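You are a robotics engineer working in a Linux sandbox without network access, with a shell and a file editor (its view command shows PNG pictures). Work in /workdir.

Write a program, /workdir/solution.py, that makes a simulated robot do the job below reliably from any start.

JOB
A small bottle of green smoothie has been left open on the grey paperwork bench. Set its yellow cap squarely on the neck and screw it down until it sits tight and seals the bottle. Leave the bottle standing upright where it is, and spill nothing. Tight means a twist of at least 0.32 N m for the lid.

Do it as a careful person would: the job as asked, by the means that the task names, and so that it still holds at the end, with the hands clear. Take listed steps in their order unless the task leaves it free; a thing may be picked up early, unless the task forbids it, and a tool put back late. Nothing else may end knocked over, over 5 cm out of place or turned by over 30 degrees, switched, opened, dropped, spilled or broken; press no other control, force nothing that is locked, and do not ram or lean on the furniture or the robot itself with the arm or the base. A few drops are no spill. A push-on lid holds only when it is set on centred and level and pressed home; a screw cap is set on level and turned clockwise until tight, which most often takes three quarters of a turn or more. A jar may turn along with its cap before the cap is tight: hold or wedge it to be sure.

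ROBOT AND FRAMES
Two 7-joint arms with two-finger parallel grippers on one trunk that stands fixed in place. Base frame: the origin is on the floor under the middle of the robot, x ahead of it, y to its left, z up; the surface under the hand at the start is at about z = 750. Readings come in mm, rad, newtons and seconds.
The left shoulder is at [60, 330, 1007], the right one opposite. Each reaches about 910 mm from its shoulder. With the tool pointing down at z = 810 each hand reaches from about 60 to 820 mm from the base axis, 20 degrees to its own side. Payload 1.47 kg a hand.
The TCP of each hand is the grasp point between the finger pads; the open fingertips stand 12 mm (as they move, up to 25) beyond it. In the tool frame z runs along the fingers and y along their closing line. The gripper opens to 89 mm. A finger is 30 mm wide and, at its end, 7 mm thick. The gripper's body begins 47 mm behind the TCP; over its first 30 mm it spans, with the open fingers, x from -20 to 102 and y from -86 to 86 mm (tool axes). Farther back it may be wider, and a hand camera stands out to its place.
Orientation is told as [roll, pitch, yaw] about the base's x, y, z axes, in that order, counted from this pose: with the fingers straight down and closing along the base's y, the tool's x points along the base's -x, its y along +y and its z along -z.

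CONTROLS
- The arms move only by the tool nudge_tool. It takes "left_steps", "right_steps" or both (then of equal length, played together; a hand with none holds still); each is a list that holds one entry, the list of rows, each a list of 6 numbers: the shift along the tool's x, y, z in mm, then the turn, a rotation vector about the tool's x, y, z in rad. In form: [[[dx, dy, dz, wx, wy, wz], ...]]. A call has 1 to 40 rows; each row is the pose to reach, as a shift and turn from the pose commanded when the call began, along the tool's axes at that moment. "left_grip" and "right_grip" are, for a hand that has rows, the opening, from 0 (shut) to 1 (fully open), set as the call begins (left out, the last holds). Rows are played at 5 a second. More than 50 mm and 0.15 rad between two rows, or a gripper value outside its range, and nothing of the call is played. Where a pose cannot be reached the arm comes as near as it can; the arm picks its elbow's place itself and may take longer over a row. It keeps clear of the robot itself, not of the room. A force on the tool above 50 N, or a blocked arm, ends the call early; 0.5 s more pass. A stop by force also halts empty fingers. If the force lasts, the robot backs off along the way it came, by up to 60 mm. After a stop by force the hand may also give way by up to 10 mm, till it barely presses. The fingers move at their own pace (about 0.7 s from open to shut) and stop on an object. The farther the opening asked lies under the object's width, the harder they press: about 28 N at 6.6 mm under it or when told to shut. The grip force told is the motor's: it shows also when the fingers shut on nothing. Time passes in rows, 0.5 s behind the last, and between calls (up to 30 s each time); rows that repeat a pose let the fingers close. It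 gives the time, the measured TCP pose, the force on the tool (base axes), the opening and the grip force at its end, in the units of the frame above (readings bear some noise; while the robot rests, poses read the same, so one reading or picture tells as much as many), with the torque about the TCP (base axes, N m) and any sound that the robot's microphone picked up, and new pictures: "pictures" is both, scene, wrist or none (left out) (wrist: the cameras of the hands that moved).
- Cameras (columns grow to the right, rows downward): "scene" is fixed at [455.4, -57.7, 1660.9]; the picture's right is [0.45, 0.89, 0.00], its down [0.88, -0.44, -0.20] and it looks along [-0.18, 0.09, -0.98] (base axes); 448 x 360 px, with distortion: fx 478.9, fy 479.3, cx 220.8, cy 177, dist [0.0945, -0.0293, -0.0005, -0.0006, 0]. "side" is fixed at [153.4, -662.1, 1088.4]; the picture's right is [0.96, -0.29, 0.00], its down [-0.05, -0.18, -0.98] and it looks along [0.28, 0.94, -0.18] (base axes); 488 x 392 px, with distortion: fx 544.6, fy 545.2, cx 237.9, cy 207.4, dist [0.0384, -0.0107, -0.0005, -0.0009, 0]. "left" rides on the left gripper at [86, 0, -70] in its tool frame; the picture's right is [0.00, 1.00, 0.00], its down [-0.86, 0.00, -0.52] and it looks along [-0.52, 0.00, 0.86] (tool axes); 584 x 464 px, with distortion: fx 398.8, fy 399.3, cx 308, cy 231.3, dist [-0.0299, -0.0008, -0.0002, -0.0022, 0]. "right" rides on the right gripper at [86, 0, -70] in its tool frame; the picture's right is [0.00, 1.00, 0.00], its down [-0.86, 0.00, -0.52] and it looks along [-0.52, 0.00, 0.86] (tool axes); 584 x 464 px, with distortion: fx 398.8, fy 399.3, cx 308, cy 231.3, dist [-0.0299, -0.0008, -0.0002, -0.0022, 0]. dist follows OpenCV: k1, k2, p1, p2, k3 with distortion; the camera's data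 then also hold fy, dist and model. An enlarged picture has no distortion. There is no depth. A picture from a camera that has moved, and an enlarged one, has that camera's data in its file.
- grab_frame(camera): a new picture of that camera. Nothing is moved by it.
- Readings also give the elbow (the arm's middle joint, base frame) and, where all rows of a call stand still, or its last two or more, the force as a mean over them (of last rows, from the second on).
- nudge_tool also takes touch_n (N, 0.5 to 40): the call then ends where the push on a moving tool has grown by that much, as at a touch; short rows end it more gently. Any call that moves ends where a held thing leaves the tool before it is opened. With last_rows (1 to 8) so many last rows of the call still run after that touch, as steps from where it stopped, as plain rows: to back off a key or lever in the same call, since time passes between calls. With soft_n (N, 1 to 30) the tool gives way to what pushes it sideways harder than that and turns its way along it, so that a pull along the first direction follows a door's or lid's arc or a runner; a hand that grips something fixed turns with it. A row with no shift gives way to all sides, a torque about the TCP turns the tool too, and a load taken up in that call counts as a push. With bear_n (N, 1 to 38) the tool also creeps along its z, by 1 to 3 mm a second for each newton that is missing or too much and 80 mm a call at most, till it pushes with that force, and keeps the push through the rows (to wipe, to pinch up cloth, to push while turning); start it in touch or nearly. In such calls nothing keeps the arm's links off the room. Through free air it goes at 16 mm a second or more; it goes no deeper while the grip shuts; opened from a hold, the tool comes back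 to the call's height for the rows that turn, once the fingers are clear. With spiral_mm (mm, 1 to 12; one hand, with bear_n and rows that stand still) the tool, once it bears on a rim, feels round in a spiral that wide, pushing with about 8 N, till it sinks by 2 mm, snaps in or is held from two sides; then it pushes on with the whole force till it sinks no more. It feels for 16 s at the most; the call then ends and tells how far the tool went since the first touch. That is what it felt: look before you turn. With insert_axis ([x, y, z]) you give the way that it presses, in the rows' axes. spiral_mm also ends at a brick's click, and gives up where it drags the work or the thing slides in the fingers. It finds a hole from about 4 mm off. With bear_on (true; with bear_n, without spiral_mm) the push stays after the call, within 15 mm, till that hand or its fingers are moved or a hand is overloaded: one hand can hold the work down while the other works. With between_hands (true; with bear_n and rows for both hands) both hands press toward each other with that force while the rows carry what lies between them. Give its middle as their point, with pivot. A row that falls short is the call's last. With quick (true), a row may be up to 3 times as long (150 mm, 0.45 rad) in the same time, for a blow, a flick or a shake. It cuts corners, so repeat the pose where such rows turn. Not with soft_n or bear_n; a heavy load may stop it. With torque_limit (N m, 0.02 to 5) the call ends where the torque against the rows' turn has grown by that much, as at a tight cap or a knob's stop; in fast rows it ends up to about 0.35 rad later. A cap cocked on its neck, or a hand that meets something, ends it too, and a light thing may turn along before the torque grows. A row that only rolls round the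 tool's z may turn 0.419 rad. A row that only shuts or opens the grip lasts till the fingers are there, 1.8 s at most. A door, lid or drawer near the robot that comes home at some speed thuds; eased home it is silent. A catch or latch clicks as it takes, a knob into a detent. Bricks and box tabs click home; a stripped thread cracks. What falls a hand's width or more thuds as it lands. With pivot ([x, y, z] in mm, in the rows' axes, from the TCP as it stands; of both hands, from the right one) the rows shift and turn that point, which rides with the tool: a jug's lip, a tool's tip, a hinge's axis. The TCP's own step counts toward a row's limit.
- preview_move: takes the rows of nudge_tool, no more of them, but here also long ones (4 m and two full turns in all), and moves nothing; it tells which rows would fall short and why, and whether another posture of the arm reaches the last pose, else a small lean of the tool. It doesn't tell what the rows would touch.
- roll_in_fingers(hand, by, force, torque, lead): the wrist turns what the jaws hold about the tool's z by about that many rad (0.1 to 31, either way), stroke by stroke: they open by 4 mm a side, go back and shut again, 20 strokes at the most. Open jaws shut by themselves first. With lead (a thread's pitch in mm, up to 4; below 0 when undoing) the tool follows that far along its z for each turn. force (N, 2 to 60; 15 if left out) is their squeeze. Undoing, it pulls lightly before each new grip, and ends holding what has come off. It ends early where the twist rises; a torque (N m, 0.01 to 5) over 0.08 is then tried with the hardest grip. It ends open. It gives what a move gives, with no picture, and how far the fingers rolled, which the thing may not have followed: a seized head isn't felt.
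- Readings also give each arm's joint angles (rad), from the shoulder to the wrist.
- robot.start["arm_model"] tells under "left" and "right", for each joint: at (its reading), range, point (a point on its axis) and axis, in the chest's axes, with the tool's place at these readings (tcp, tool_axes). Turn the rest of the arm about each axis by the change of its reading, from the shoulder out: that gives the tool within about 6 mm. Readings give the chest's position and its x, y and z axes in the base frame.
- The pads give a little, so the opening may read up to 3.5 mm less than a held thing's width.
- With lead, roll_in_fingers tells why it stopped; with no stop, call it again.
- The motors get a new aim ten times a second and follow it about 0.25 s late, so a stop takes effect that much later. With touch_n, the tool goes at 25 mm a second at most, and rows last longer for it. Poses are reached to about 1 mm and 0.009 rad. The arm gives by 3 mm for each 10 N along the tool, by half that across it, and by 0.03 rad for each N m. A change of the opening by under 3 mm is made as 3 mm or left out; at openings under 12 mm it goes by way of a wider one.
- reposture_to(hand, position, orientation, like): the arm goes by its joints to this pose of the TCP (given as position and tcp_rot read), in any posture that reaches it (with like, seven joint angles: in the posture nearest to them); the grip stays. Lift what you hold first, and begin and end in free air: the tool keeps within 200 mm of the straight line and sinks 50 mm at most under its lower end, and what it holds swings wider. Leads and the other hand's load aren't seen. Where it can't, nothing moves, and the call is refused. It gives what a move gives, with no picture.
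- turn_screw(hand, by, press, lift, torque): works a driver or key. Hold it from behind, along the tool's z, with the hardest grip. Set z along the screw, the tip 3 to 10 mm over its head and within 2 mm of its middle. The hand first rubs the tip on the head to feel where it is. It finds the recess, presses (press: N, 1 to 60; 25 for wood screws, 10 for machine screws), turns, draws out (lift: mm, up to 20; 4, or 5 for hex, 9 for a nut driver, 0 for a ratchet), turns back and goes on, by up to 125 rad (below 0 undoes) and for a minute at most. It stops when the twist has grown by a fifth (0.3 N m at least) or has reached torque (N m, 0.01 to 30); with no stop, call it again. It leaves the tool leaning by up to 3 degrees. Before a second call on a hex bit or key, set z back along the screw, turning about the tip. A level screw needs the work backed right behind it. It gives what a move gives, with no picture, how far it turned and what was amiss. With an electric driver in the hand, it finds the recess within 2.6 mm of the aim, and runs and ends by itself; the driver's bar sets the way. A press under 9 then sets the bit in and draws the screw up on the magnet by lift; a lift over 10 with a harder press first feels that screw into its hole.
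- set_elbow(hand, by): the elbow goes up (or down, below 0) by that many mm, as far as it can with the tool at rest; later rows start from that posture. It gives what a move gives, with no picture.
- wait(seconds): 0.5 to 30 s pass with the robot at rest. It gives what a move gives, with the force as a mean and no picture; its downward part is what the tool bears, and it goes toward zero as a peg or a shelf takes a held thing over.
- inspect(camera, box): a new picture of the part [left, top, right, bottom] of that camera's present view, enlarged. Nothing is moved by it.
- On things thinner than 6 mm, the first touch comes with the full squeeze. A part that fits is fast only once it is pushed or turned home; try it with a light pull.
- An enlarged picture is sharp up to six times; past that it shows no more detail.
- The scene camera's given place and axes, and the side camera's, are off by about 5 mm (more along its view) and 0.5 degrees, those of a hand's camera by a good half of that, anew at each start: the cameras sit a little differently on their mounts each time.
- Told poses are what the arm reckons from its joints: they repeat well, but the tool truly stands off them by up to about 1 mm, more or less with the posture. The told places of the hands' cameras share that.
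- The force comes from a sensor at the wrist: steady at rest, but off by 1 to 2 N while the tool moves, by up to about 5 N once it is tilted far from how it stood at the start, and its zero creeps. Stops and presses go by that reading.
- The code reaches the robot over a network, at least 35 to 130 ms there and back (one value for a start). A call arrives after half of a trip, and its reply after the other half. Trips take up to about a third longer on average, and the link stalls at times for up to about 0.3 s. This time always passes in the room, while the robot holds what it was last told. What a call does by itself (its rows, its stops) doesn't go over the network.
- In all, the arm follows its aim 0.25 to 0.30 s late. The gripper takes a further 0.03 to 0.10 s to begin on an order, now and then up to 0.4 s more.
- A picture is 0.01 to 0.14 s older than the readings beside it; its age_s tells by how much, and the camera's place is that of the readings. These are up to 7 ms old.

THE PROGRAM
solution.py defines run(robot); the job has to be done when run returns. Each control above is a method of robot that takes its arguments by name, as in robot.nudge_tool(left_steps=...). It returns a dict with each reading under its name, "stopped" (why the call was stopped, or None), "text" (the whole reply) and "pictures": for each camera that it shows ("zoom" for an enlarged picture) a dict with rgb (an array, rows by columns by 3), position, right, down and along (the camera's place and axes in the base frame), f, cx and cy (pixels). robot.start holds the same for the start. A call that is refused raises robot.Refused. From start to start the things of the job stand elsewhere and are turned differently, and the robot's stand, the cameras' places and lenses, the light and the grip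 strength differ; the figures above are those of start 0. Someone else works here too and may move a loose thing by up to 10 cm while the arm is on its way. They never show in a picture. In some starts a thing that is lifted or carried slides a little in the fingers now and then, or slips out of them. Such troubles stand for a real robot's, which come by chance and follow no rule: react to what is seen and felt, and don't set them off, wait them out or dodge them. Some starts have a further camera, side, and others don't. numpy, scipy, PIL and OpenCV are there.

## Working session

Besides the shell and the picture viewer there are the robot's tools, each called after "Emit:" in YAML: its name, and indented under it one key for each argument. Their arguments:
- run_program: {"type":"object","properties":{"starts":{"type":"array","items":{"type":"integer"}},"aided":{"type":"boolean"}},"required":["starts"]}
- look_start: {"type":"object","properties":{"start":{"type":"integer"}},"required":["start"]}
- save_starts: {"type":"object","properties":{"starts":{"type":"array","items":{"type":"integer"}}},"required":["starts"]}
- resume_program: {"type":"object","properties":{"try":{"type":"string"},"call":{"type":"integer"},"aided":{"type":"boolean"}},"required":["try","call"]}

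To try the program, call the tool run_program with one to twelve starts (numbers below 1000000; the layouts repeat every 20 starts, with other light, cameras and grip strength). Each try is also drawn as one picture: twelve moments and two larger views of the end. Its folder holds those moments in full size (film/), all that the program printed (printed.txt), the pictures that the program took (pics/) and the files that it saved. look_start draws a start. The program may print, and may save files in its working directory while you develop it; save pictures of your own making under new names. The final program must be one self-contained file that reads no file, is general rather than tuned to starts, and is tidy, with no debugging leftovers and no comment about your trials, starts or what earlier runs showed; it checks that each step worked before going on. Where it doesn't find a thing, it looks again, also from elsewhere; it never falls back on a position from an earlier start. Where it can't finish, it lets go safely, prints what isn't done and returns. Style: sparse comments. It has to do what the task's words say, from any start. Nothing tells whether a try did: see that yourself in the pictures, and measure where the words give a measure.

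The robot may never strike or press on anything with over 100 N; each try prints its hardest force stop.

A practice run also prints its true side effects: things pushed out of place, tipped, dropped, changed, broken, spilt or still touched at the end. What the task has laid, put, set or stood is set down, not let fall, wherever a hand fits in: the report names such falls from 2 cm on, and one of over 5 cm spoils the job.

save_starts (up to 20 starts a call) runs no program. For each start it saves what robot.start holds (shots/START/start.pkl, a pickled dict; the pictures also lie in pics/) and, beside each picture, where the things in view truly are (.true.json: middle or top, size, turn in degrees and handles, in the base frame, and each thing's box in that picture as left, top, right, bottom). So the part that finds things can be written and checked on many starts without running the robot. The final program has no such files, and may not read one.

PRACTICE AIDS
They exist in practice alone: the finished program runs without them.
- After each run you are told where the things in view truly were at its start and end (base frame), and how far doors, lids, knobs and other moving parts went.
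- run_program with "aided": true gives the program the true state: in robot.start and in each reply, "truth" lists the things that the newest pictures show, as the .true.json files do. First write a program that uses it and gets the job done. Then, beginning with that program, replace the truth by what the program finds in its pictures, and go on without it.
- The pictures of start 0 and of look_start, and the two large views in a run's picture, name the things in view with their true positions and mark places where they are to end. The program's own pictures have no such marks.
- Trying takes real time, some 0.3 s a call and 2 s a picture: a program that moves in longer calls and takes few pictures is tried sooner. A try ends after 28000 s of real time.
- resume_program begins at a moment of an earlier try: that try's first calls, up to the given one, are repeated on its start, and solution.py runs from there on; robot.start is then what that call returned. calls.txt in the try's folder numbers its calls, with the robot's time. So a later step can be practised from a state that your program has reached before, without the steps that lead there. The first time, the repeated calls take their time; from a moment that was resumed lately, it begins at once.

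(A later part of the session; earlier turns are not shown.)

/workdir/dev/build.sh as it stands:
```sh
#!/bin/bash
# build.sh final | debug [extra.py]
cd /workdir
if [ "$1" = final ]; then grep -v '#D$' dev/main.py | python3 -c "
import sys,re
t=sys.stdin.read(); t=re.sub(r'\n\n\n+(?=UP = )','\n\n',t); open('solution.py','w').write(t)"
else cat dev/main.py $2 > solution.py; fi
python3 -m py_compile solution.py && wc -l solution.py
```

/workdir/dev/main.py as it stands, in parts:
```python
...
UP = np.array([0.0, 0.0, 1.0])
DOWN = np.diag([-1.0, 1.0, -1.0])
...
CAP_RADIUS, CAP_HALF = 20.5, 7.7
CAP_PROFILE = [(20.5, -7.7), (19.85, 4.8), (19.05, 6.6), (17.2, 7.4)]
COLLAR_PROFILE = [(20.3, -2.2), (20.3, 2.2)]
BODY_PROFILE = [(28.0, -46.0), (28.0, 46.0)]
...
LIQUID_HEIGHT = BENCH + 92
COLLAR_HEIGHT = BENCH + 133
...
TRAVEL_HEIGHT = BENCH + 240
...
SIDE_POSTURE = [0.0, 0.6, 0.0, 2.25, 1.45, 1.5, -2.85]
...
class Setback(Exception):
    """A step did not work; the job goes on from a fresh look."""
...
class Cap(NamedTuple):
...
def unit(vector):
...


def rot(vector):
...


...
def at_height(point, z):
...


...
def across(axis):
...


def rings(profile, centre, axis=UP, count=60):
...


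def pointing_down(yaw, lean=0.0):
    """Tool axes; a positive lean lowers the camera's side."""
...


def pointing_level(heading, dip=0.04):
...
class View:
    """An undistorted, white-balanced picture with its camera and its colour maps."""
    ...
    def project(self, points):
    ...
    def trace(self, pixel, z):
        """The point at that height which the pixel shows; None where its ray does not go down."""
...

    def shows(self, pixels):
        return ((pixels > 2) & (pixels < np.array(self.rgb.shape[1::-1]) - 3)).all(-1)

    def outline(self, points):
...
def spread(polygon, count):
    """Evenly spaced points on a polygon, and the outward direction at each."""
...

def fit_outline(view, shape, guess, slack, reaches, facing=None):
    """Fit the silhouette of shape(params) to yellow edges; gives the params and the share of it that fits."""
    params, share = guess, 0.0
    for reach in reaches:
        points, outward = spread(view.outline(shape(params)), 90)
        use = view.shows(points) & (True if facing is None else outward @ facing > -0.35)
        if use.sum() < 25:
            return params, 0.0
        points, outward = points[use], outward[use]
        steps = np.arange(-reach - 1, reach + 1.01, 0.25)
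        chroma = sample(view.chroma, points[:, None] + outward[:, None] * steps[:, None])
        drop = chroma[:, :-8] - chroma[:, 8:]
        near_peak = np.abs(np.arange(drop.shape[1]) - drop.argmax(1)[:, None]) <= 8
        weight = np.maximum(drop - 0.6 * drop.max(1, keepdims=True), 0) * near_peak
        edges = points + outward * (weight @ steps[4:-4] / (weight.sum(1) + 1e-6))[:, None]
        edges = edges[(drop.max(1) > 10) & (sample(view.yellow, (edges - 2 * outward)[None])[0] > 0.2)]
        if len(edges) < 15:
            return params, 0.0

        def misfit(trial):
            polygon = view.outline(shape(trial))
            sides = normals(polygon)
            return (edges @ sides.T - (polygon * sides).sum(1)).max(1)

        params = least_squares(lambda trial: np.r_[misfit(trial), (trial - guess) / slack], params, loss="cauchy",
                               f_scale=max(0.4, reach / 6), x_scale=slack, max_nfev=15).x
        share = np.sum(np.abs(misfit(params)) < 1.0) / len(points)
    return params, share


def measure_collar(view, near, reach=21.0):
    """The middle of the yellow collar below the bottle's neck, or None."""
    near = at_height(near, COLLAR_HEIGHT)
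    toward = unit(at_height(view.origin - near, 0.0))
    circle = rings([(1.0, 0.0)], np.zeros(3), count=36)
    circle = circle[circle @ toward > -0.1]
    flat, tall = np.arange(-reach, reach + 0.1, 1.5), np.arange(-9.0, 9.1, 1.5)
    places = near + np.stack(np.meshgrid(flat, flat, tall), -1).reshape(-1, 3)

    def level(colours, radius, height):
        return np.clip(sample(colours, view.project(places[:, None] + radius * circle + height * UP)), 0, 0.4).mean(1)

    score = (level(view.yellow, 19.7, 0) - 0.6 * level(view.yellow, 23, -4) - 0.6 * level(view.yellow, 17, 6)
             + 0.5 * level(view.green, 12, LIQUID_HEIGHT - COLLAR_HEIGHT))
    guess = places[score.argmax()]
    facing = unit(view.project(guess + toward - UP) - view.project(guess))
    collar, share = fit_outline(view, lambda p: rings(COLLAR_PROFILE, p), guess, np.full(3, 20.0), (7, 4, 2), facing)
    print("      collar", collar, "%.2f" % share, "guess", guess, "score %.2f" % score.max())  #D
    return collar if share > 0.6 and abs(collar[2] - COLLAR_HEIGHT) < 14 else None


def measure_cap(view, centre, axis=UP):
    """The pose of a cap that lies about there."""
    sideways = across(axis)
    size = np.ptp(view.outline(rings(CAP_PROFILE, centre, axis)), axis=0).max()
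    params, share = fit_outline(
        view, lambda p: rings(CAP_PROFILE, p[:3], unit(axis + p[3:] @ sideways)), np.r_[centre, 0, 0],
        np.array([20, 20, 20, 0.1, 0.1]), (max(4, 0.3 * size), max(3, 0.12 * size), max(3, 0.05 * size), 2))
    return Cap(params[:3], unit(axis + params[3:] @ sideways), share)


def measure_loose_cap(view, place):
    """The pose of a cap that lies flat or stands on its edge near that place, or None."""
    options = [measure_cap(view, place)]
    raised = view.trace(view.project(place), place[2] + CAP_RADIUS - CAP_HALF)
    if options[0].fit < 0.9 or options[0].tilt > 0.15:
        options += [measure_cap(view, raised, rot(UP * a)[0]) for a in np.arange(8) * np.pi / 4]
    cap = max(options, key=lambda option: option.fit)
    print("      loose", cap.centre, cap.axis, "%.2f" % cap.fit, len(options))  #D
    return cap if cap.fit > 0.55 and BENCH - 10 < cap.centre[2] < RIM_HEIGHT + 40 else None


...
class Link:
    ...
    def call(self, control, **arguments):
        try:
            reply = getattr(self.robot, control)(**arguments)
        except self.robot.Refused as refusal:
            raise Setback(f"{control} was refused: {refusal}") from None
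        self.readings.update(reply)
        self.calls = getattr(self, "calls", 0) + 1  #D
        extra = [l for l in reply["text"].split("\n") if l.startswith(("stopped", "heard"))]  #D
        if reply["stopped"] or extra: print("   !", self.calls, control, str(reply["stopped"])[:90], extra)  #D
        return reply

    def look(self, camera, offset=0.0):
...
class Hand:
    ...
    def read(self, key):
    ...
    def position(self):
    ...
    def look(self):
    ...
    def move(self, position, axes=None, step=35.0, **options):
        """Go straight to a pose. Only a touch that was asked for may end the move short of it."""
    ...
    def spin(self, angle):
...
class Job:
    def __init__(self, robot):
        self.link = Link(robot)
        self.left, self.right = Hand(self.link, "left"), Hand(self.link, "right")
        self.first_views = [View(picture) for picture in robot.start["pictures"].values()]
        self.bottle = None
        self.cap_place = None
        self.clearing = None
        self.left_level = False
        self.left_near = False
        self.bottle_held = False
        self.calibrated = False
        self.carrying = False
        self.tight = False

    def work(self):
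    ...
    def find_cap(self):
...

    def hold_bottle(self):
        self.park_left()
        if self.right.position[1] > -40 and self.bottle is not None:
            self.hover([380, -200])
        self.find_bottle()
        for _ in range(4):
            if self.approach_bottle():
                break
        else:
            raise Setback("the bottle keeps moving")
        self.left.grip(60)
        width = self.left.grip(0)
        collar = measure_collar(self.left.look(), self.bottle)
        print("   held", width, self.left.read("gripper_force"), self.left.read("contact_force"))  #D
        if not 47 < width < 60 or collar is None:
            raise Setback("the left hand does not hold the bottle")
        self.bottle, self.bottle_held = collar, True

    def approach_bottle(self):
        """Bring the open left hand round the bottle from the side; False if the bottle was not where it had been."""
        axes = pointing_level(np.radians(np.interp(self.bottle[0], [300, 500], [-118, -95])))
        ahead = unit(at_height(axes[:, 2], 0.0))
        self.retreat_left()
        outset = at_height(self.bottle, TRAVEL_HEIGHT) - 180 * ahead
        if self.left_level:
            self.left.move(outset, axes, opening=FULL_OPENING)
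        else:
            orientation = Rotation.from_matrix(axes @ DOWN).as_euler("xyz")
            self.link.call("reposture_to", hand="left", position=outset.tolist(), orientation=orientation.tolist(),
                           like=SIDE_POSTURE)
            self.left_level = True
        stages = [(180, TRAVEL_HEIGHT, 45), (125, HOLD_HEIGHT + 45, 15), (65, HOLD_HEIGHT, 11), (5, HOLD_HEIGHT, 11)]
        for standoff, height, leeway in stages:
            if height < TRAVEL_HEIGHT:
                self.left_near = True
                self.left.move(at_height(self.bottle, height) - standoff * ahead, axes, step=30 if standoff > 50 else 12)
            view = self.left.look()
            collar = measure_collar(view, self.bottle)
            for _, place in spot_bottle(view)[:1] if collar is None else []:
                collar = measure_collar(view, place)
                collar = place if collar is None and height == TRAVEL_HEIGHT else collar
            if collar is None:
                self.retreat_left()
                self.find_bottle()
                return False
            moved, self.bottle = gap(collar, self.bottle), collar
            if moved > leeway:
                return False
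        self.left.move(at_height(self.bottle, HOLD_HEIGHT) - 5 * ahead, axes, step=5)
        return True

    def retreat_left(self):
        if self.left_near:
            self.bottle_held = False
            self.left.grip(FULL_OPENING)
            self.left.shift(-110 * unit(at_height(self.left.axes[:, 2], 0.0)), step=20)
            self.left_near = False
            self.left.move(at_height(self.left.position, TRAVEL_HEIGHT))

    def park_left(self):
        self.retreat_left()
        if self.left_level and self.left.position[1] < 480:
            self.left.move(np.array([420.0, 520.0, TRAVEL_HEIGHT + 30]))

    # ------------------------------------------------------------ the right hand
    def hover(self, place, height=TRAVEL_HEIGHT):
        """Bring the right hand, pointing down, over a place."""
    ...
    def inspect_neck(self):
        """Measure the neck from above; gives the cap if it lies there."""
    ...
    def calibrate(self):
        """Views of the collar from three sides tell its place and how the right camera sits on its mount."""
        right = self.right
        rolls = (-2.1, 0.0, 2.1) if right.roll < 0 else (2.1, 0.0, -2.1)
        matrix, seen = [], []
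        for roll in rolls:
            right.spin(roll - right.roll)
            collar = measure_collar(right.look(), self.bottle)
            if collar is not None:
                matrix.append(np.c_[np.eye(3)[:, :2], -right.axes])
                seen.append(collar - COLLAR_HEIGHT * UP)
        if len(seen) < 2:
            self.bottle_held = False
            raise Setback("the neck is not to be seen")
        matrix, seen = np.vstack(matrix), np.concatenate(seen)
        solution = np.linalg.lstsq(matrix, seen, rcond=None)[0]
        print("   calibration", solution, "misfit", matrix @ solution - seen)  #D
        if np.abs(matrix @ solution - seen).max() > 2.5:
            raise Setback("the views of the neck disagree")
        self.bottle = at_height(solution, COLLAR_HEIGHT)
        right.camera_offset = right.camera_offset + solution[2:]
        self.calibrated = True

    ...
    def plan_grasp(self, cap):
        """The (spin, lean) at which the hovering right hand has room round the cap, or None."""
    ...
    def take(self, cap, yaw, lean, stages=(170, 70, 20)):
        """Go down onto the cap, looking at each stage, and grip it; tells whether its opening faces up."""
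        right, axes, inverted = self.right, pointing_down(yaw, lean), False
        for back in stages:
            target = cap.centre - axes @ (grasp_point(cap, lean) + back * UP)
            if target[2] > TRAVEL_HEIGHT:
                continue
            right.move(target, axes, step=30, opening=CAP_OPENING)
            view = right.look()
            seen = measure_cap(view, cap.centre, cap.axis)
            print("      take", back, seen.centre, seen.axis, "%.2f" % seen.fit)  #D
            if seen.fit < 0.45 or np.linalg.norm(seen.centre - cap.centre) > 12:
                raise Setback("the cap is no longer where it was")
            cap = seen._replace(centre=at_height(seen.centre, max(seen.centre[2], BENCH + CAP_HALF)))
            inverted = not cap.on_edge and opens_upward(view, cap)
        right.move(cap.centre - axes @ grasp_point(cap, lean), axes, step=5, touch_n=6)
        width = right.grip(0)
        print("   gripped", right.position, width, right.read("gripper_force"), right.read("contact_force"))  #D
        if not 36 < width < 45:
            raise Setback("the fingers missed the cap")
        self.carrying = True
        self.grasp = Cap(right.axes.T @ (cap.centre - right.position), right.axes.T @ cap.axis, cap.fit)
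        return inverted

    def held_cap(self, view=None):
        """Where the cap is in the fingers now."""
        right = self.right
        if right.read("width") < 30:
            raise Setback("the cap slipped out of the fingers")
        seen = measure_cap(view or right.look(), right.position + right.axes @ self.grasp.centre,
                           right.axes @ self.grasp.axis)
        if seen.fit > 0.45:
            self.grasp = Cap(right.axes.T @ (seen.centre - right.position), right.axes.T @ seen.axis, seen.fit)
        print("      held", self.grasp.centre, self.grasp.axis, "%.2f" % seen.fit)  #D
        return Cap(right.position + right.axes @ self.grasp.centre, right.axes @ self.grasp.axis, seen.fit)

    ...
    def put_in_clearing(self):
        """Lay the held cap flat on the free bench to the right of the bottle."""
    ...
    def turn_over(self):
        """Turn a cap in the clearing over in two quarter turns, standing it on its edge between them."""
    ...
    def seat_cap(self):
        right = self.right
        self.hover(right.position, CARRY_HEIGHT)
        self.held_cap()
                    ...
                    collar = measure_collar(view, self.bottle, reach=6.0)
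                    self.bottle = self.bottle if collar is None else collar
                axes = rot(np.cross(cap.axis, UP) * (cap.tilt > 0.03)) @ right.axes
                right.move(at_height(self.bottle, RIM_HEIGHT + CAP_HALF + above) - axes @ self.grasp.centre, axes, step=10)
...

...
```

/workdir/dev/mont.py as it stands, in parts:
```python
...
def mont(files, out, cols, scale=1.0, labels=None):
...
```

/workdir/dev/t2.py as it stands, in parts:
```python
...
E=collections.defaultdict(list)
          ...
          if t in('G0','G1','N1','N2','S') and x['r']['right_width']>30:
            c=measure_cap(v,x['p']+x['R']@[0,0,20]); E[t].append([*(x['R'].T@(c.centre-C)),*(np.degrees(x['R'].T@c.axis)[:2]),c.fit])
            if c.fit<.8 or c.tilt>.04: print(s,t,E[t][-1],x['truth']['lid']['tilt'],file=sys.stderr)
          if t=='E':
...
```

```bash
cd /workdir; cat > dev/t3.py <<'E'
import sys,pickle,json,time,io,contextlib; sys.path.insert(0,'dev')
from main import *
from mont import mont
def draw(v,pts,s=3,half=100):
    poly=v.outline(pts)
    c=poly.mean(0).astype(int); x0,y0=max(c[0]-half,0),max(c[1]-half,0)
    im=cv2.resize(np.clip(v.rgb,0,255).astype(np.uint8)[y0:y0+2*half,x0:x0+2*half,::-1],None,fx=s,fy=s,interpolation=cv2.INTER_CUBIC)
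    for p in spread(poly,90)[0]: cv2.circle(im,tuple((((p-[x0,y0]+.5)*s-.5)*16).round().astype(int)),20,(255,0,0),-1,cv2.LINE_AA,4)
    return im
if __name__=='__main__':
  ims=[]
  for s,t in ((2,'G0'),(2,'N2'),(7,'N1'),(7,'N2'),(10,'N2'),(8,'S')):
    x={x['tag']:x for x in pickle.load(open(f'runs/008_start{s}/log.pkl','rb'))}[t]
    v=View(x['pic']); c=measure_cap(v,x['p']+x['R']@[0,0,20]); ims.append(draw(v,rings(CAP_PROFILE,c.centre,c.axis)))
  mont(ims,'dev/m.png',3,1)
E
python3 dev/t3.py
```

```text
(no output)
```

View /workdir/dev/m.png

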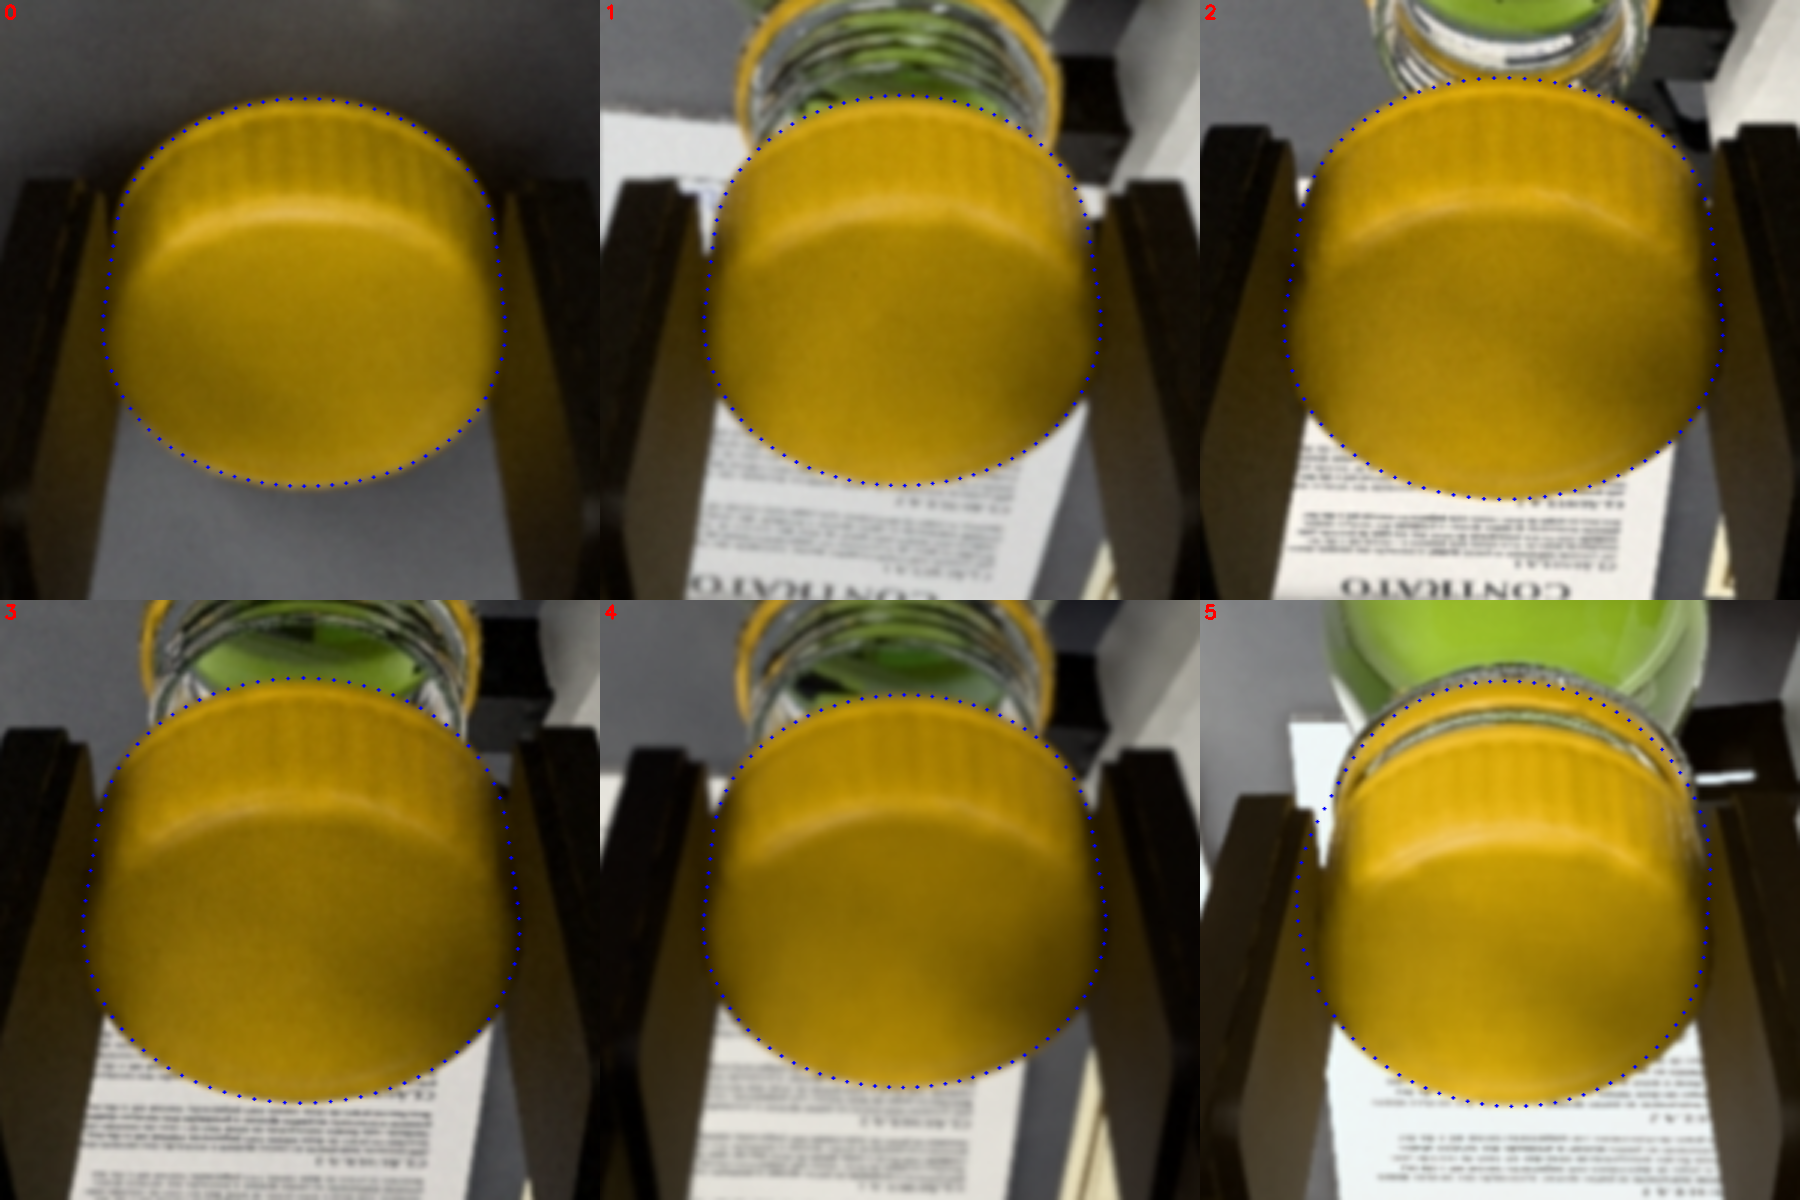

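```bash
cd /workdir; python3 - <<'E'
t=open('dev/main.py').read()
a=t.index('def measure_cap(view'); b=t.index('def measure_loose_cap')
t=t[:a]+'''def measure_cap(view, centre, axis=UP):
    """The pose of a cap that lies about there. It is taken as tilted off that axis only where this fits better."""
    sideways = across(axis)

    def fit(leeway, sway):
        params, share = fit_outline(view, lambda p: rings(CAP_PROFILE, p[:3], unit(axis + p[3:] @ sideways)),
                                    np.r_[centre, 0, 0], np.array([20, 20, 20, sway, sway]), leeway)
        return Cap(params[:3], unit(axis + params[3:] @ sideways), share)

    level = max(fit(3, 1e-4), fit(12, 1e-4), key=lambda cap: cap.fit)
    if level.fit > 0.95:
        return level
    tilted = max(fit(3, 0.15), fit(12, 0.15), key=lambda cap: cap.fit)
    return tilted if tilted.fit > level.fit + 0.08 and tilted.axis @ axis < np.cos(0.06) else level


'''+t[b:]
t=t.replace('''def fit_outline(view, shape, guess, slack, reaches, facing=None):
    """Fit the silhouette of shape(params) to yellow edges; gives the params and the share of it that fits."""
    params, share = guess, 0.0
    for reach in reaches:
''','''def fit_outline(view, shape, guess, slack, leeway, facing=None):
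    """Fit the silhouette of shape(params) to the yellow edges within leeway of it.

    Gives the params and the share of the silhouette that fits.
    """
    params, share = guess, 0.0
    widest = leeway * view.focal[0] / np.linalg.norm(guess[:3] - view.origin)
    for reach in np.geomspace(max(widest, 4), 2, 4):
''')
t=t.replace("np.full(3, 20.0), (7, 4, 2), facing)","np.full(3, 20.0), 3.5, facing)")
t=t.replace('''    score = (level(view.yellow, 19.7, 0) - 0.6 * level(view.yellow, 23, -4) - 0.6 * level(view.yellow, 17, 6)
             + 0.5 * level(view.green, 12, LIQUID_HEIGHT - COLLAR_HEIGHT))
''','''    score = (level(view.yellow, 19.7, 1) + level(view.yellow, 19.7, -1) - 1.2 * level(view.yellow, 23, -4)
             - 1.2 * level(view.yellow, 17, 6) + level(view.green, 12, LIQUID_HEIGHT - COLLAR_HEIGHT))
''')
t=t.replace("axes = rot(np.cross(cap.axis, UP) * (cap.tilt > 0.03)) @ right.axes","axes = rot(np.cross(cap.axis, UP)) @ right.axes")
t=t.replace("    if options[0].fit < 0.9 or options[0].tilt > 0.15:\n        options += [measure_cap(view, raised, rot(UP * a)[0]) for a in np.arange(8) * np.pi / 4]","    if options[0].fit < 0.9 or options[0].tilt > 0.15:\n        options += [measure_cap(view, raised, rot(UP * a)[0]) for a in np.arange(6) * np.pi / 6]")
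open('dev/main.py','w').write(t)
t=open('dev/t2.py').read()
t=t.replace("E[t].append([*(x['R'].T@(c.centre-C)),*(np.degrees(x['R'].T@c.axis)[:2]),c.fit])\n            if c.fit<.8 or c.tilt>.04: print(s,t,E[t][-1]","E['h'+t].append([*(x['R'].T@(c.centre-C)),*(np.degrees(x['R'].T@c.axis)[:2]),c.fit,time.time()-t0])\n            if c.fit<.6 or c.tilt>.04: print(s,t,np.array(E['h'+t][-1])")
open('dev/t2.py','w').write(t)
E
python3 dev/t2.py
```

```text
L1 10 [ 3.02 -0.76 -1.83  0.07] [2.32 2.06 2.87 0.  ]
L2 10 [-0.47 -0.53  3.31  0.07] [2.58 1.72 2.76 0.01]
L3 10 [-0.23 -0.64  3.    0.07] [2.61 1.63 2.71 0.  ]
L4 10 [-0.3  -0.69  2.02  0.07] [2.59 1.54 2.67 0.01]
L5 10 [-1.17 -0.78  4.13  0.07] [2.65 1.75 2.89 0.  ]
R0 10 [ 0.22 -1.12 -1.82  0.    1.    1.    0.05] [2.54 1.03 3.61 0.   0.   0.   0.  ]
R1 10 [ 0.64 -0.89 -1.85  0.    1.    1.6   0.05] [2.63 0.53 3.32 0.   0.01 1.28 0.01]
R2 10 [ 0.31 -0.8  -1.66  0.    1.    1.4   0.05] [2.6  0.54 2.99 0.   0.   0.92 0.01]
R3 10 [-0.04 -0.71 -1.08  0.    1.    1.7   0.05] [2.65 0.4  2.98 0.   0.   0.64 0.01]
R4 10 [-0.23 -0.75 -1.15  0.    1.    2.    0.05] [2.72 0.5  3.07 0.   0.   0.77 0.  ]
hG0 10 [-0.35 -0.9  -0.05 -0.01  0.01  0.82  0.12] [2.57 0.55 3.11 0.04 0.05 0.02 0.01]
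hG1 10 [-0.8  -0.59 -0.12 -0.02  0.01  0.78  0.13] [2.67 0.77 3.13 0.03 0.06 0.03 0.01]
N1 10 [-0.3  -0.88 -1.53  0.07] [2.3  0.79 2.91 0.  ]
hN1 9 [-1.44 -0.81  0.17 -0.01 -0.01  0.76  0.34] [2.45 0.67 3.51 0.02 0.01 0.05 0.02]
N2 9 [-0.76 -1.02 -0.69  0.07] [2.49 0.63 3.   0.  ]
hN2 9 [-1.63 -0.73  0.2   0.42  0.09  0.74  0.34] [2.6  0.62 3.33 1.21 0.24 0.07 0.02]
hS 9 [-1.55 -0.84  0.07  0.01  0.01  0.75  0.14] [2.68 0.75 3.39 0.09 0.08 0.02 0.01]
E 9 [ 1.48 -1.12 -3.28  2.69 -0.06  0.89] [2.95 0.66 3.43 3.98 0.17 0.07]2 N2 [-3.65  0.01  0.35  3.84  0.77  0.84  0.35] 0
```

```bash
cd /workdir; python3 - <<'E'
t=open('dev/main.py').read()
t=t.replace('''        self.grasp = Cap(right.axes.T @ (cap.centre - right.position), right.axes.T @ cap.axis, cap.fit)
        return inverted
''','''        self.grasp = self.in_fingers(cap)
        return inverted

    def in_fingers(self, cap):
        """A held cap's pose in the tool's frame; the fingers centre it and square it along their closing line."""
        axes, plane = self.right.axes, np.array([1.0, 0.0, 1.0])
        return Cap((cap.centre - self.right.position) @ axes * plane, unit(cap.axis @ axes * plane), cap.fit)
''')
t=t.replace('''        if seen.fit > 0.45:
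            self.grasp = Cap(right.axes.T @ (seen.centre - right.position), right.axes.T @ seen.axis, seen.fit)
        print("      held", self.grasp.centre, self.grasp.axis, "%.2f" % seen.fit)  #D
''','''        now = self.in_fingers(seen)
        if seen.fit > 0.45 and (np.linalg.norm(now.centre - self.grasp.centre) > 1.6 or now.axis @ self.grasp.axis < 0.997):
            self.grasp = now
        print("      held", self.grasp.centre, self.grasp.axis, "seen", now.centre, "%.2f" % seen.fit)  #D
''')
t=t.replace("        self.carrying = False\n        self.tight = False","        self.carrying = False\n        self.grasp = None\n        self.tight = False")
open('dev/main.py','w').write(t)
E
dev/build.sh debug
```

```text
841 solution.py
```

Emit:
run_program:
  starts: [20,21]

```text
start 20: the program ran to its end; ended at 98 s after 84 calls; force stops 0; side effects: none; picture: runs/009_start20/film.png
truly, at the start (base frame, mm): smoothie bottle middle [485.0, 32.0, 824.0], turned -87.0 degrees; lid middle [440.0, -60.0, 757.0], turned 180.0 degrees; set of invoices middle [625.0, -280.0, 756.0], turned -90.0 degrees; set of invoices middle [625.0, -280.0, 752.0], turned -92.0 degrees; set of order forms middle [625.0, -110.0, 752.0], turned -88.0 degrees; set of contract pages middle [625.0, 60.0, 752.0], turned -92.0 degrees; training certificate middle [625.0, 230.0, 750.0], its own corners [[524.0, 309.0, 751.0], [517.0, 161.0, 750.0], [726.0, 151.0, 750.0], [734.0, 298.0, 750.0]], 100% lying open
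truly, at the end (base frame, mm): smoothie bottle middle [484.0, 32.0, 824.0], turned -85.0 degrees; lid middle [484.0, 32.0, 894.0], turned -85.0 degrees; set of contract pages middle [625.0, 60.0, 752.0], turned -92.0 degrees; training certificate middle [625.0, 230.0, 750.0], its own corners [[524.0, 309.0, 751.0], [517.0, 161.0, 750.0], [726.0, 151.0, 750.0], [734.0, 298.0, 750.0]], 100% lying open; set of order forms middle [625.0, -110.0, 752.0], turned -88.0 degrees; printing calculator power switch middle [759.0, -87.0, 787.0], turned to -12.0 degrees (shut -12.0, open 12.0); label printer print key middle [833.0, 147.0, 838.0], slid to -0.0 (shut 0.0, open 2.0); training certificate middle [625.0, 395.0, 750.0], its own corners [[519.0, 466.0, 750.0], [522.0, 318.0, 750.0], [732.0, 323.0, 750.0], [728.0, 471.0, 751.0]], 100% lying open; set of invoices middle [625.0, -280.0, 756.0], turned -90.0 degrees; set of invoices middle [625.0, -280.0, 752.0], turned -92.0 degrees; label printer middle [865.0, 200.0, 792.0], turned -90.0 degrees; label printer lid middle [909.0, 200.0, 858.0], turned to -0.0 degrees (shut 0.0, open 100.0)
truly, parts that move: label printer print key slides from 0 (shut) to 2 (open) mm: -0 at the start, -0 to -0 on the way, -0 at the end; printing calculator zero key slides from 0 (shut) to 2 (open) mm: -0 at the start, -0 to -0 on the way, -0 at the end; printing calculator total key slides from 0 (shut) to 2 (open) mm: -0 at the start, -0 to -0 on the way, -0 at the end; printing calculator one key slides from 0 (shut) to 2 (open) mm: -0 at the start, -0 to -0 on the way, -0 at the end; printing calculator two key slides from 0 (shut) to 2 (open) mm: -0 at the start, -0 to -0 on the way, -0 at the end; printing calculator four key slides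 from 0 (shut) to 2 (open) mm: -0 at the start, -0 to -0 on the way, -0 at the end; printing calculator three key slides from 0 (shut) to 2 (open) mm: -0 at the start, -0 to -0 on the way, -0 at the end; printing calculator five key slides from 0 (shut) to 2 (open) mm: -0 at the start, -0 to -0 on the way, -0 at the end
[-0.14  0.11  1.81  0.16  0.06 -1.   -0.02 -0.17 -0.82]
      loose [440.33 -58.7  759.22] [-0.  0.  1.] 1.00 1
   plan (np.float64(18.3), np.float64(3.7), 0.0, np.float64(22.954666762078762)) gap 102
      take 170 [440.88 -61.97 757.62] [0. 0. 1.] 1.00
      take 70 [440.9  -61.08 759.24] [-0.  0.  1.] 1.00
      take 20 [440.86 -61.02 759.01] [-0.  0.  1.] 1.00
   gripped [440.9 -61.2 779.4] 40.0 28.0 [ 0.2 -0.3 -0.1]
      held [-0.18  0.   20.39] [-0.  0. -1.] seen [-0.35 -0.   20.61] 0.78
      held [-0.18  0.   20.39] [-0.  0. -1.] seen [-0.62 -0.   20.52] 0.82
      collar [484.8   32.41 880.25] 0.91 guess [485.02  30.46 880.  ] score 0.90
      held [-0.18  0.   20.39] [-0.  0. -1.] seen [-0.78 -0.   20.62] 0.83
   ! 51 nudge_tool stopped in row 4 (right hand): the force on the tool changed by as much as was asked; the  ["stopped in row 4 (right hand): the force on the tool changed by as much as was asked; the commanded pose now lies on the row's line, as far along as the tool got"]
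   touch 907.1 [-0.1  0.   0.3]
   ! 52 nudge_tool stopped in row 4 (right hand): it sank and bears again, or is held from two sides; the com ['stopped in row 4 (right hand): it sank and bears again, or is held from two sides; the commanded pose is now the measured one']
   spiral 898.6 [484.8  31.2 919. ] [ 0.9 -0.2  0.1]
      held [-0.18  0.   20.39] [-0.  0. -1.] seen [-0.75 -0.   20.73] 0.81
   on neck [484.52  31.62 898.4 ] [0. 0. 1.] 0.92 [484.8   32.41 880.25]
   twist -2.323 [484.4  32.2 918.9] [-2.9 -1.6  7.4] 0.020
   twist -2.033 [484.3  32.1 918.7] [-2.4 -0.2  6.6] 0.010
   twist -1.74 [484.4  32.1 918.6] [-1.6 -0.1  5.4] 0.020
   twist -1.445 [484.5  32.1 918.4] [-2.9 -0.7  7.1] 0.010
   twist -1.155 [484.6  32.  918.2] [-2.8 -0.7  7.3] 0.010
   twist -0.867 [484.6  32.  917.9] [-2.2  0.4  5.4] 0.020
   twist -0.574 [484.8  32.3 917.8] [-1.9 -0.4  7.1] 0.020
   twist -0.283 [484.8  32.  917.5] [-1.6  0.6  6.5] 0.030
   twist 0.01 [484.8  32.2 917.4] [-1.5 -0.2  6.4] 0.030
   twist 0.298 [484.8  31.7 917.2] [-1.4  0.1  5.7] 0.040
   twist 0.592 [484.9  31.9 917.1] [-1.3 -0.4  5.5] 0.030
   twist 0.88 [485.1  31.9 916.9] [-1.4 -0.9  6.9] 0.030
   twist 1.175 [484.8  31.9 916.7] [-1.5 -0.9  5.6] 0.030
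   twist 1.459 [484.3  31.8 916.4] [-1.8 -1.5  5.9] 0.010
   twist 1.731 [484.3  31.7 916.3] [-1.8 -0.8  5.5] 0.400
   twist 1.805 [484.2  31.9 916.2] [-1.9 -0.2  7.1] 0.480
   twist 1.88 [484.1  32.  916.2] [-1.7 -0.1  5.5] 0.580
The cap is tight at 0.58 N m.

start 21: the program ran to its end; ended at 94 s after 74 calls; force stops 0; side effects: none; picture: runs/009_start21/film.png
truly, at the start (base frame, mm): smoothie bottle middle [442.0, 24.0, 824.0], turned 111.0 degrees; lid middle [440.0, -60.0, 757.0], turned 180.0 degrees; set of order forms middle [625.0, -110.0, 752.0], turned -88.0 degrees
truly, at the end (base frame, mm): smoothie bottle middle [441.0, 23.0, 824.0], turned 112.0 degrees; lid middle [441.0, 23.0, 894.0], turned -93.0 degrees; set of contract pages middle [625.0, 60.0, 752.0], turned -92.0 degrees; training certificate middle [625.0, 230.0, 750.0], its own corners [[524.0, 309.0, 751.0], [517.0, 161.0, 750.0], [726.0, 151.0, 750.0], [734.0, 298.0, 750.0]], 100% lying open; set of order forms middle [625.0, -110.0, 752.0], turned -88.0 degrees; training certificate middle [625.0, 395.0, 750.0], its own corners [[519.0, 466.0, 750.0], [522.0, 318.0, 750.0], [732.0, 323.0, 750.0], [728.0, 471.0, 751.0]], 100% lying open; printing calculator power switch middle [759.0, -87.0, 787.0], turned to -12.0 degrees (shut -12.0, open 12.0); set of invoices middle [625.0, -280.0, 756.0], turned -90.0 degrees; set of invoices middle [625.0, -280.0, 752.0], turned -92.0 degrees
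truly, parts that move: printing calculator zero key slides from 0 (shut) to 2 (open) mm: -0 at the start, -0 to -0 on the way, -0 at the end; printing calculator total key slides from 0 (shut) to 2 (open) mm: -0 at the start, -0 to -0 on the way, -0 at the end; label printer print key slides from 0 (shut) to 2 (open) mm: -0 at the start, -0 to -0 on the way, -0 at the end; printing calculator one key slides from 0 (shut) to 2 (open) mm: -0 at the start, -0 to -0 on the way, -0 at the end; printing calculator two key slides from 0 (shut) to 2 (open) mm: -0 at the start, -0 to -0 on the way, -0 at the end; printing calculator four key slides from 0 (shut) to 2 (open) mm: -0 at the start, -0 to -0 on the way, -0 at the end; printing calculator three key slides from 0 (shut) to 2 (open) mm: -0 at the start, -0 to -0 on the way, -0 at the end; printing calculator five key slides from 0 (shut) to 2 (open) mm: -0 at the start, -0 to -0 on the way, -0 at the end
 0.19  0.11 -1.62 -0.18  0.11 -0.3  -0.01 -0.21  1.91]
      loose [440.92 -62.02 759.5 ] [ 0. -0.  1.] 1.00 1
   plan (np.float64(21.9), np.float64(0.1), 0.0, np.float64(24.411695576891027)) gap 86
      take 170 [440.43 -62.27 759.27] [ 0. -0.  1.] 1.00
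      take 70 [439.8  -61.2  758.97] [0. 0. 1.] 1.00
      take 20 [440.01 -61.25 759.07] [0. 0. 1.] 1.00
   gripped [439.6 -61.1 779.3] 40.6 27.6 [0.2 0.1 0.2]
      held [ 0.13 -0.   20.24] [ 0. -0. -1.] seen [-0.47  0.   20.09] 0.83
      held [ 0.13 -0.   20.24] [ 0. -0. -1.] seen [-0.5   0.   20.73] 0.81
      collar [441.03  23.89 879.58] 0.98 guess [441.31  22.18 880.  ] score 0.87
      held [ 0.13 -0.   20.24] [ 0. -0. -1.] seen [ 0.34 -0.   20.01] 0.80
   ! 41 nudge_tool stopped in row 5 (right hand): the force on the tool changed by as much as was asked; the  ["stopped in row 5 (right hand): the force on the tool changed by as much as was asked; the commanded pose now lies on the row's line, as far along as the tool got"]
   touch 906.9 [-0.1 -0.3  0.6]
   ! 42 nudge_tool stopped in row 4 (right hand): it sank and bears again, or is held from two sides; the com ['stopped in row 4 (right hand): it sank and bears again, or is held from two sides; the commanded pose is now the measured one']
   spiral 899.2 [441.4  21.9 919.4] [-0.2  0.1  0.8]
      held [-1.8  -0.   22.38] [ 0.  0. -1.] seen [-1.8  -0.   22.38] 0.72
   on neck [441.63  21.93 897.45] [ 0. -0.  1.] 0.92 [441.03  23.89 879.58]
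   twist -2.433 [442.1  22.7 917.4] [-1.5 -0.9  6.6] 0.040
   twist -2.138 [442.2  22.7 917.3] [-2.3 -1.7  7. ] 0.040
   twist -1.838 [442.   22.6 917. ] [-1.8 -2.3  7. ] 0.040
   twist -1.548 [442.2  22.6 916.9] [-2.6 -2.   6.9] 0.040
   twist -1.246 [441.9  22.5 916.6] [-2.  -2.1  7. ] 0.030
   twist -0.953 [441.8  22.5 916.4] [-2.4 -2.4  7. ] 0.030
   twist -0.656 [441.7  22.5 916.2] [-2.7 -2.1  6.8] 0.030
   twist -0.356 [441.6  22.7 915.9] [-2.4 -2.5  6.9] 0.040
   twist -0.061 [441.4  22.7 915.7] [-2.  -1.9  5.2] 0.040
   twist 0.237 [441.4  22.6 915.5] [-2.3 -1.5  5.3] 0.030
   twist 0.532 [440.9  22.7 915.3] [-1.7 -0.8  5.1] 0.040
   twist 0.822 [441.1  23.1 915.1] [-1.7 -1.1  5.4] 0.030
   twist 1.119 [440.9  22.9 914.9] [-2.6 -2.   7. ] 0.010
   twist 1.417 [441.2  22.8 915. ] [-1.7 -0.5  5.5] 0.020
   twist 1.696 [441.3  22.9 914.8] [-1.8 -0.9  5.2] 0.390
   twist 1.773 [441.4  23.  914.8] [-1.4 -0.8  5.5] 0.490
   twist 1.848 [441.1  23.2 914.7] [-1.5 -0.9  7.7] 0.570
The cap is tight at 0.57 N m.
```

```bash
cd /workdir; python3 - <<'E'
t=open('dev/main.py').read()
def rep(a,b,n=1):
    global t
    assert t.count(a)==n,(a,t.count(a)); t=t.replace(a,b)
rep("COLLAR_PROFILE = [(20.3, -2.2), (20.3, 2.2)]","COLLAR_PROFILE = [(20.1, -2.2), (20.1, 2.2)]")
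rep('''    def shows(self, pixels):''','''    def slide(self, point, z):
        """The point at that height which lies in line with this one."""
        return self.origin + (point - self.origin) * (z - self.origin[2]) / (point[2] - self.origin[2])

    def shows(self, pixels):''')
rep("raised = view.trace(view.project(place), place[2] + CAP_RADIUS - CAP_HALF)","raised = view.slide(place, place[2] + CAP_RADIUS - CAP_HALF)")
rep('''        collar = measure_collar(view, self.bottle)
        if collar is None:
            self.bottle_held = False
            raise Setback("the neck is not to be seen")
        self.bottle = collar
        return None
''','''        collar = measure_collar(view, self.bottle)
        if collar is None:
            self.bottle_held = False
            raise Setback("the neck is not to be seen")
        self.bottle = view.slide(collar, COLLAR_HEIGHT)
        return None
''')
a=t.index("        matrix, seen = [], []"); b=t.index("        solution = np.linalg")
t=t[:a]+'''        sightings = []
        for roll in rolls:
            right.spin(roll - right.roll)
            view = right.look()
            collar = measure_collar(view, self.bottle)
            if collar is not None:
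                sightings.append((view, collar, right.axes))
        if len(sightings) < 2:
            self.bottle_held = False
            raise Setback("the neck is not to be seen")
        height = np.mean([collar[2] for _, collar, _ in sightings])
        matrix = np.vstack([np.c_[np.eye(3)[:, :2], -axes] for _, _, axes in sightings])
        seen = np.concatenate([view.slide(collar, height) - COLLAR_HEIGHT * UP for view, collar, _ in sightings])
'''+t[b:]
rep("self.bottle = self.bottle if collar is None else collar","self.bottle = self.bottle if collar is None else (self.bottle + view.slide(collar, COLLAR_HEIGHT)) / 2")
rep('''    def hold_bottle(self):
        self.park_left()
''','''    def hold_bottle(self):
        self.retreat_left()
''')
a=t.index("        outset = at_height(self.bottle, TRAVEL_HEIGHT) - 180"); b=t.index("        stages = [(180")
t=t[:a]+"        self.fly_left(at_height(self.bottle, TRAVEL_HEIGHT) - 180 * ahead, axes)\n"+t[b:]
rep('''    def retreat_left(self):''','''    def fly_left(self, position, axes):
        if self.left_level:
            self.left.move(position, axes)
        else:
            orientation = Rotation.from_matrix(axes @ DOWN).as_euler("xyz")
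            self.link.call("reposture_to", hand="left", position=position.tolist(), orientation=orientation.tolist(),
                           like=SIDE_POSTURE)
            self.left_level = True

    def retreat_left(self):''')
rep('''        if self.left_level and self.left.position[1] < 480:
            self.left.move(np.array([420.0, 520.0, TRAVEL_HEIGHT + 30]))
''','''        if self.left.position[1] < 480:
            self.fly_left(np.array([420.0, 520.0, TRAVEL_HEIGHT + 30]), pointing_level(np.radians(-105)))
''')
rep('''str(reply["stopped"])[:90], extra)  #D''','''str(reply["stopped"])[:75], [l for l in extra if l.startswith("heard")])  #D''')
open('dev/main.py','w').write(t)
E
cat > dev/x1.py <<'E'


def run(robot):
    j = Job(robot); r = j.right
    j.hold_bottle(); j.inspect_neck()
    cap = j.find_cap(); j.hover(cap.centre); spin, lean = j.plan_grasp(cap); yaw = r.yaw - spin; r.spin(spin)
    j.take(cap, yaw, lean); j.put_in_clearing(); print("in clearing", j.link.calls, r.position, r.read("joint angles"))
    try:
        j.turn_over()
    finally:
        print("turned", j.link.calls, r.position, r.read("joint angles"))
    j.hover(j.cap_place); print(r.read("joint angles"))
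    cap = j.find_cap()
    for back in (170, 70, 20):
        r.move(cap.centre + (20 + back) * UP, pointing_down(r.yaw)); print(j.link.calls + 1, measure_cap(r.look(), cap.centre))
E
dev/build.sh debug dev/x1.py
```

```text
864 solution.py
```

Emit:
run_program:
  starts: [2]
  aided: true

```text
start 2: the program ran to its end; ended at 89 s after 79 calls; force stops 0; side effects: smoothie bottle is still touched; picture: runs/010_start2/film.png
truly, at the start (base frame, mm): smoothie bottle middle [418.0, 9.0, 824.0], turned -5.0 degrees; lid middle [440.0, -110.0, 757.0], turned 180.0 degrees; set of order forms middle [625.0, -160.0, 752.0], turned -88.0 degrees; set of invoices middle [625.0, -330.0, 756.0], turned -90.0 degrees; set of invoices middle [625.0, -330.0, 752.0], turned -92.0 degrees; training certificate middle [625.0, 180.0, 750.0], its own corners [[524.0, 259.0, 751.0], [517.0, 111.0, 750.0], [726.0, 101.0, 750.0], [734.0, 248.0, 750.0]], 100% lying open
truly, at the end (base frame, mm): smoothie bottle middle [420.0, 8.0, 824.0], turned -3.0 degrees; lid middle [444.0, -244.0, 757.0], turned -32.0 degrees; set of order forms middle [625.0, -160.0, 752.0], turned -88.0 degrees; set of invoices middle [625.0, -330.0, 756.0], turned -90.0 degrees; set of invoices middle [625.0, -330.0, 752.0], turned -92.0 degrees; set of contract pages middle [625.0, 10.0, 752.0], turned -92.0 degrees; training certificate middle [625.0, 180.0, 750.0], its own corners [[524.0, 259.0, 751.0], [517.0, 111.0, 750.0], [726.0, 101.0, 750.0], [734.0, 248.0, 750.0]], 100% lying open; printing calculator zero key middle [755.0, -15.0, 785.0], slid to -0.0 (shut 0.0, open 2.0); training certificate middle [625.0, 345.0, 750.0], its own corners [[519.0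, 416.0, 750.0], [522.0, 268.0, 750.0], [732.0, 273.0, 750.0], [728.0, 421.0, 751.0]], 100% lying open
truly, parts that move: printing calculator zero key slides from 0 (shut) to 2 (open) mm: -0 at the start, -0 to -0 on the way, -0 at the end; label printer print key slides from 0 (shut) to 2 (open) mm: -0 at the start, -0 to -0 on the way, -0 at the end; printing calculator total key slides from 0 (shut) to 2 (open) mm: -0 at the start, -0 to -0 on the way, -0 at the end; printing calculator one key slides from 0 (shut) to 2 (open) mm: -0 at the start, -0 to -0 on the way, -0 at the end; printing calculator two key slides from 0 (shut) to 2 (open) mm: -0 at the start, -0 to -0 on the way, -0 at the end; printing calculator four key slides from 0 (shut) to 2 (open) mm: -0 at the start, -0 to -0 on the way, -0 at the end; printing calculator three key slides from 0 (shut) to 2 (open) mm: -0 at the start, -0 to -0 on the way, -0 at the end; printing calculator five key slides from 0 (shut) to 2 (open) mm: -0 at the start, -0 to -0 on the way, -0 at the end
1   7.89 885.84] 0.94 guess [423.37   6.89 875.5 ] score 0.76
      collar [418.98   7.96 884.96] 0.91 guess [417.37   6.89 877.  ] score 0.81
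      collar [420.88   9.5  883.25] 0.96 guess [421.87  11.39 875.5 ] score 0.90
   calibration [420.13   8.09   1.06   0.21   1.68] misfit [-0.31 -0.2   0.    0.26 -0.14 -0.    0.05  0.34  0.  ]
      loose [ 440.33 -110.4   759.57] [ 0. -0.  1.] 1.00 1
   plan (np.float64(22.0), np.float64(0.0), 0.0, np.float64(45.02368894770827)) gap 120
      take 170 [ 439.97 -110.16  758.93] [ 0. -0.  1.] 1.00
      take 70 [ 440.16 -110.    757.9 ] [ 0. -0.  1.] 1.00
      take 20 [ 440.28 -109.6   757.42] [0. 0. 1.] 1.00
   gripped [ 440.5 -109.8  778.7] 40.4 27.9 [-0.2 -0.2 -0.3]
      held [-0.12  0.   21.  ] [-0. -0. -1.] seen [ 0.36  0.   22.18] 0.81
      held [-0.68  0.   22.65] [ 0.  0. -1.] seen [-0.68  0.   22.65] 0.80
   ! 39 nudge_tool stopped in row 15 (right hand): the force on the tool changed by as much as []
      held [-0.68  0.   22.65] [ 0.  0. -1.] seen [ 0.23  0.   21.78] 0.82
in clearing 42 [ 440.9 -241.3  809. ] [ 2.12 -0.1  -1.9   2.52 -0.18  0.6  -1.2 ]
      take 50 [ 441.52 -240.96  757.82] [0. 0. 1.] 1.00
      take 20 [ 441.41 -240.82  757.7 ] [0. 0. 1.] 1.00
   gripped [ 441.2 -235.4  782.1] 40.4 27.7 [2.5 0.4 1.2]
      held [ 9.56  0.   23.09] [-0.57 -0.   -0.82] seen [ 9.49  0.   23.04] 0.98
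   ! 52 nudge_tool stopped in row 10 (right hand): the force on the tool changed by as much as []
      held [ 9.56  0.   23.09] [-0.57 -0.   -0.82] seen [ 9.76  0.   23.46] 0.96
      take 50 [ 436.83 -243.97  769.92] [-0. -1.  0.] 1.00
      take 20 [ 436.66 -244.57  769.84] [-0. -1.  0.] 0.97
   gripped [ 436.5 -232.6  785.7] 40.4 28.0 [2.4 0.2 1.1]
      held [-0.67  0.   19.85] [-0.82 -0.    0.57] seen [ 0.15  0.   19.15] 0.96
   ! 65 nudge_tool stopped in row 13 (right hand): the force on the tool changed by as much as []
      held [-0.67  0.   19.85] [-0.82 -0.    0.57] seen [ 0.03  0.   19.17] 0.94
turned 68 [ 440.4 -283.3  793.9] [ 1.45 -1.24 -1.88  2.42 -0.43  0.78 -1.62]
[ 1.24 -0.47 -0.88  2.25 -0.38  1.23 -1.01]
      loose [ 443.87 -243.84  759.77] [0. 0. 1.] 1.00 1
75 Cap(centre=array([ 443.76, -243.92,  759.73]), axis=array([ 0., -0.,  1.]), fit=np.float64(1.0))
77 Cap(centre=array([ 444.28, -244.47,  758.8 ]), axis=array([-0., -0.,  1.]), fit=np.float64(0.8444444444444444))
79 Cap(centre=array([ 444.21, -245.57,  757.73]), axis=array([-0., -0.,  1.]), fit=np.float64(0.7666666666666667))
```

```bash
cd /workdir; ls runs/010_start2/pics | grep png | tr '\n' ' '; python3 dev/mont.py dev/m.png 4 0.82 $(ls runs/010_start2/pics/*right.png | tail -12)
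```

```text
000_left.png 000_right.png 000_scene.png 000_side.png 002_left.png 004_left.png 007_left.png 009_left.png 014_left.png 019_right.png 021_right.png 023_right.png 026_right.png 029_right.png 031_right.png 033_right.png 042_right.png 044_right.png 047_right.png 051_right.png 054_right.png 060_right.png 062_right.png 067_right.png 069_right.png 076_right.png 078_right.png 087_right.png 089_right.png 091_right.png 093_right.png 
```

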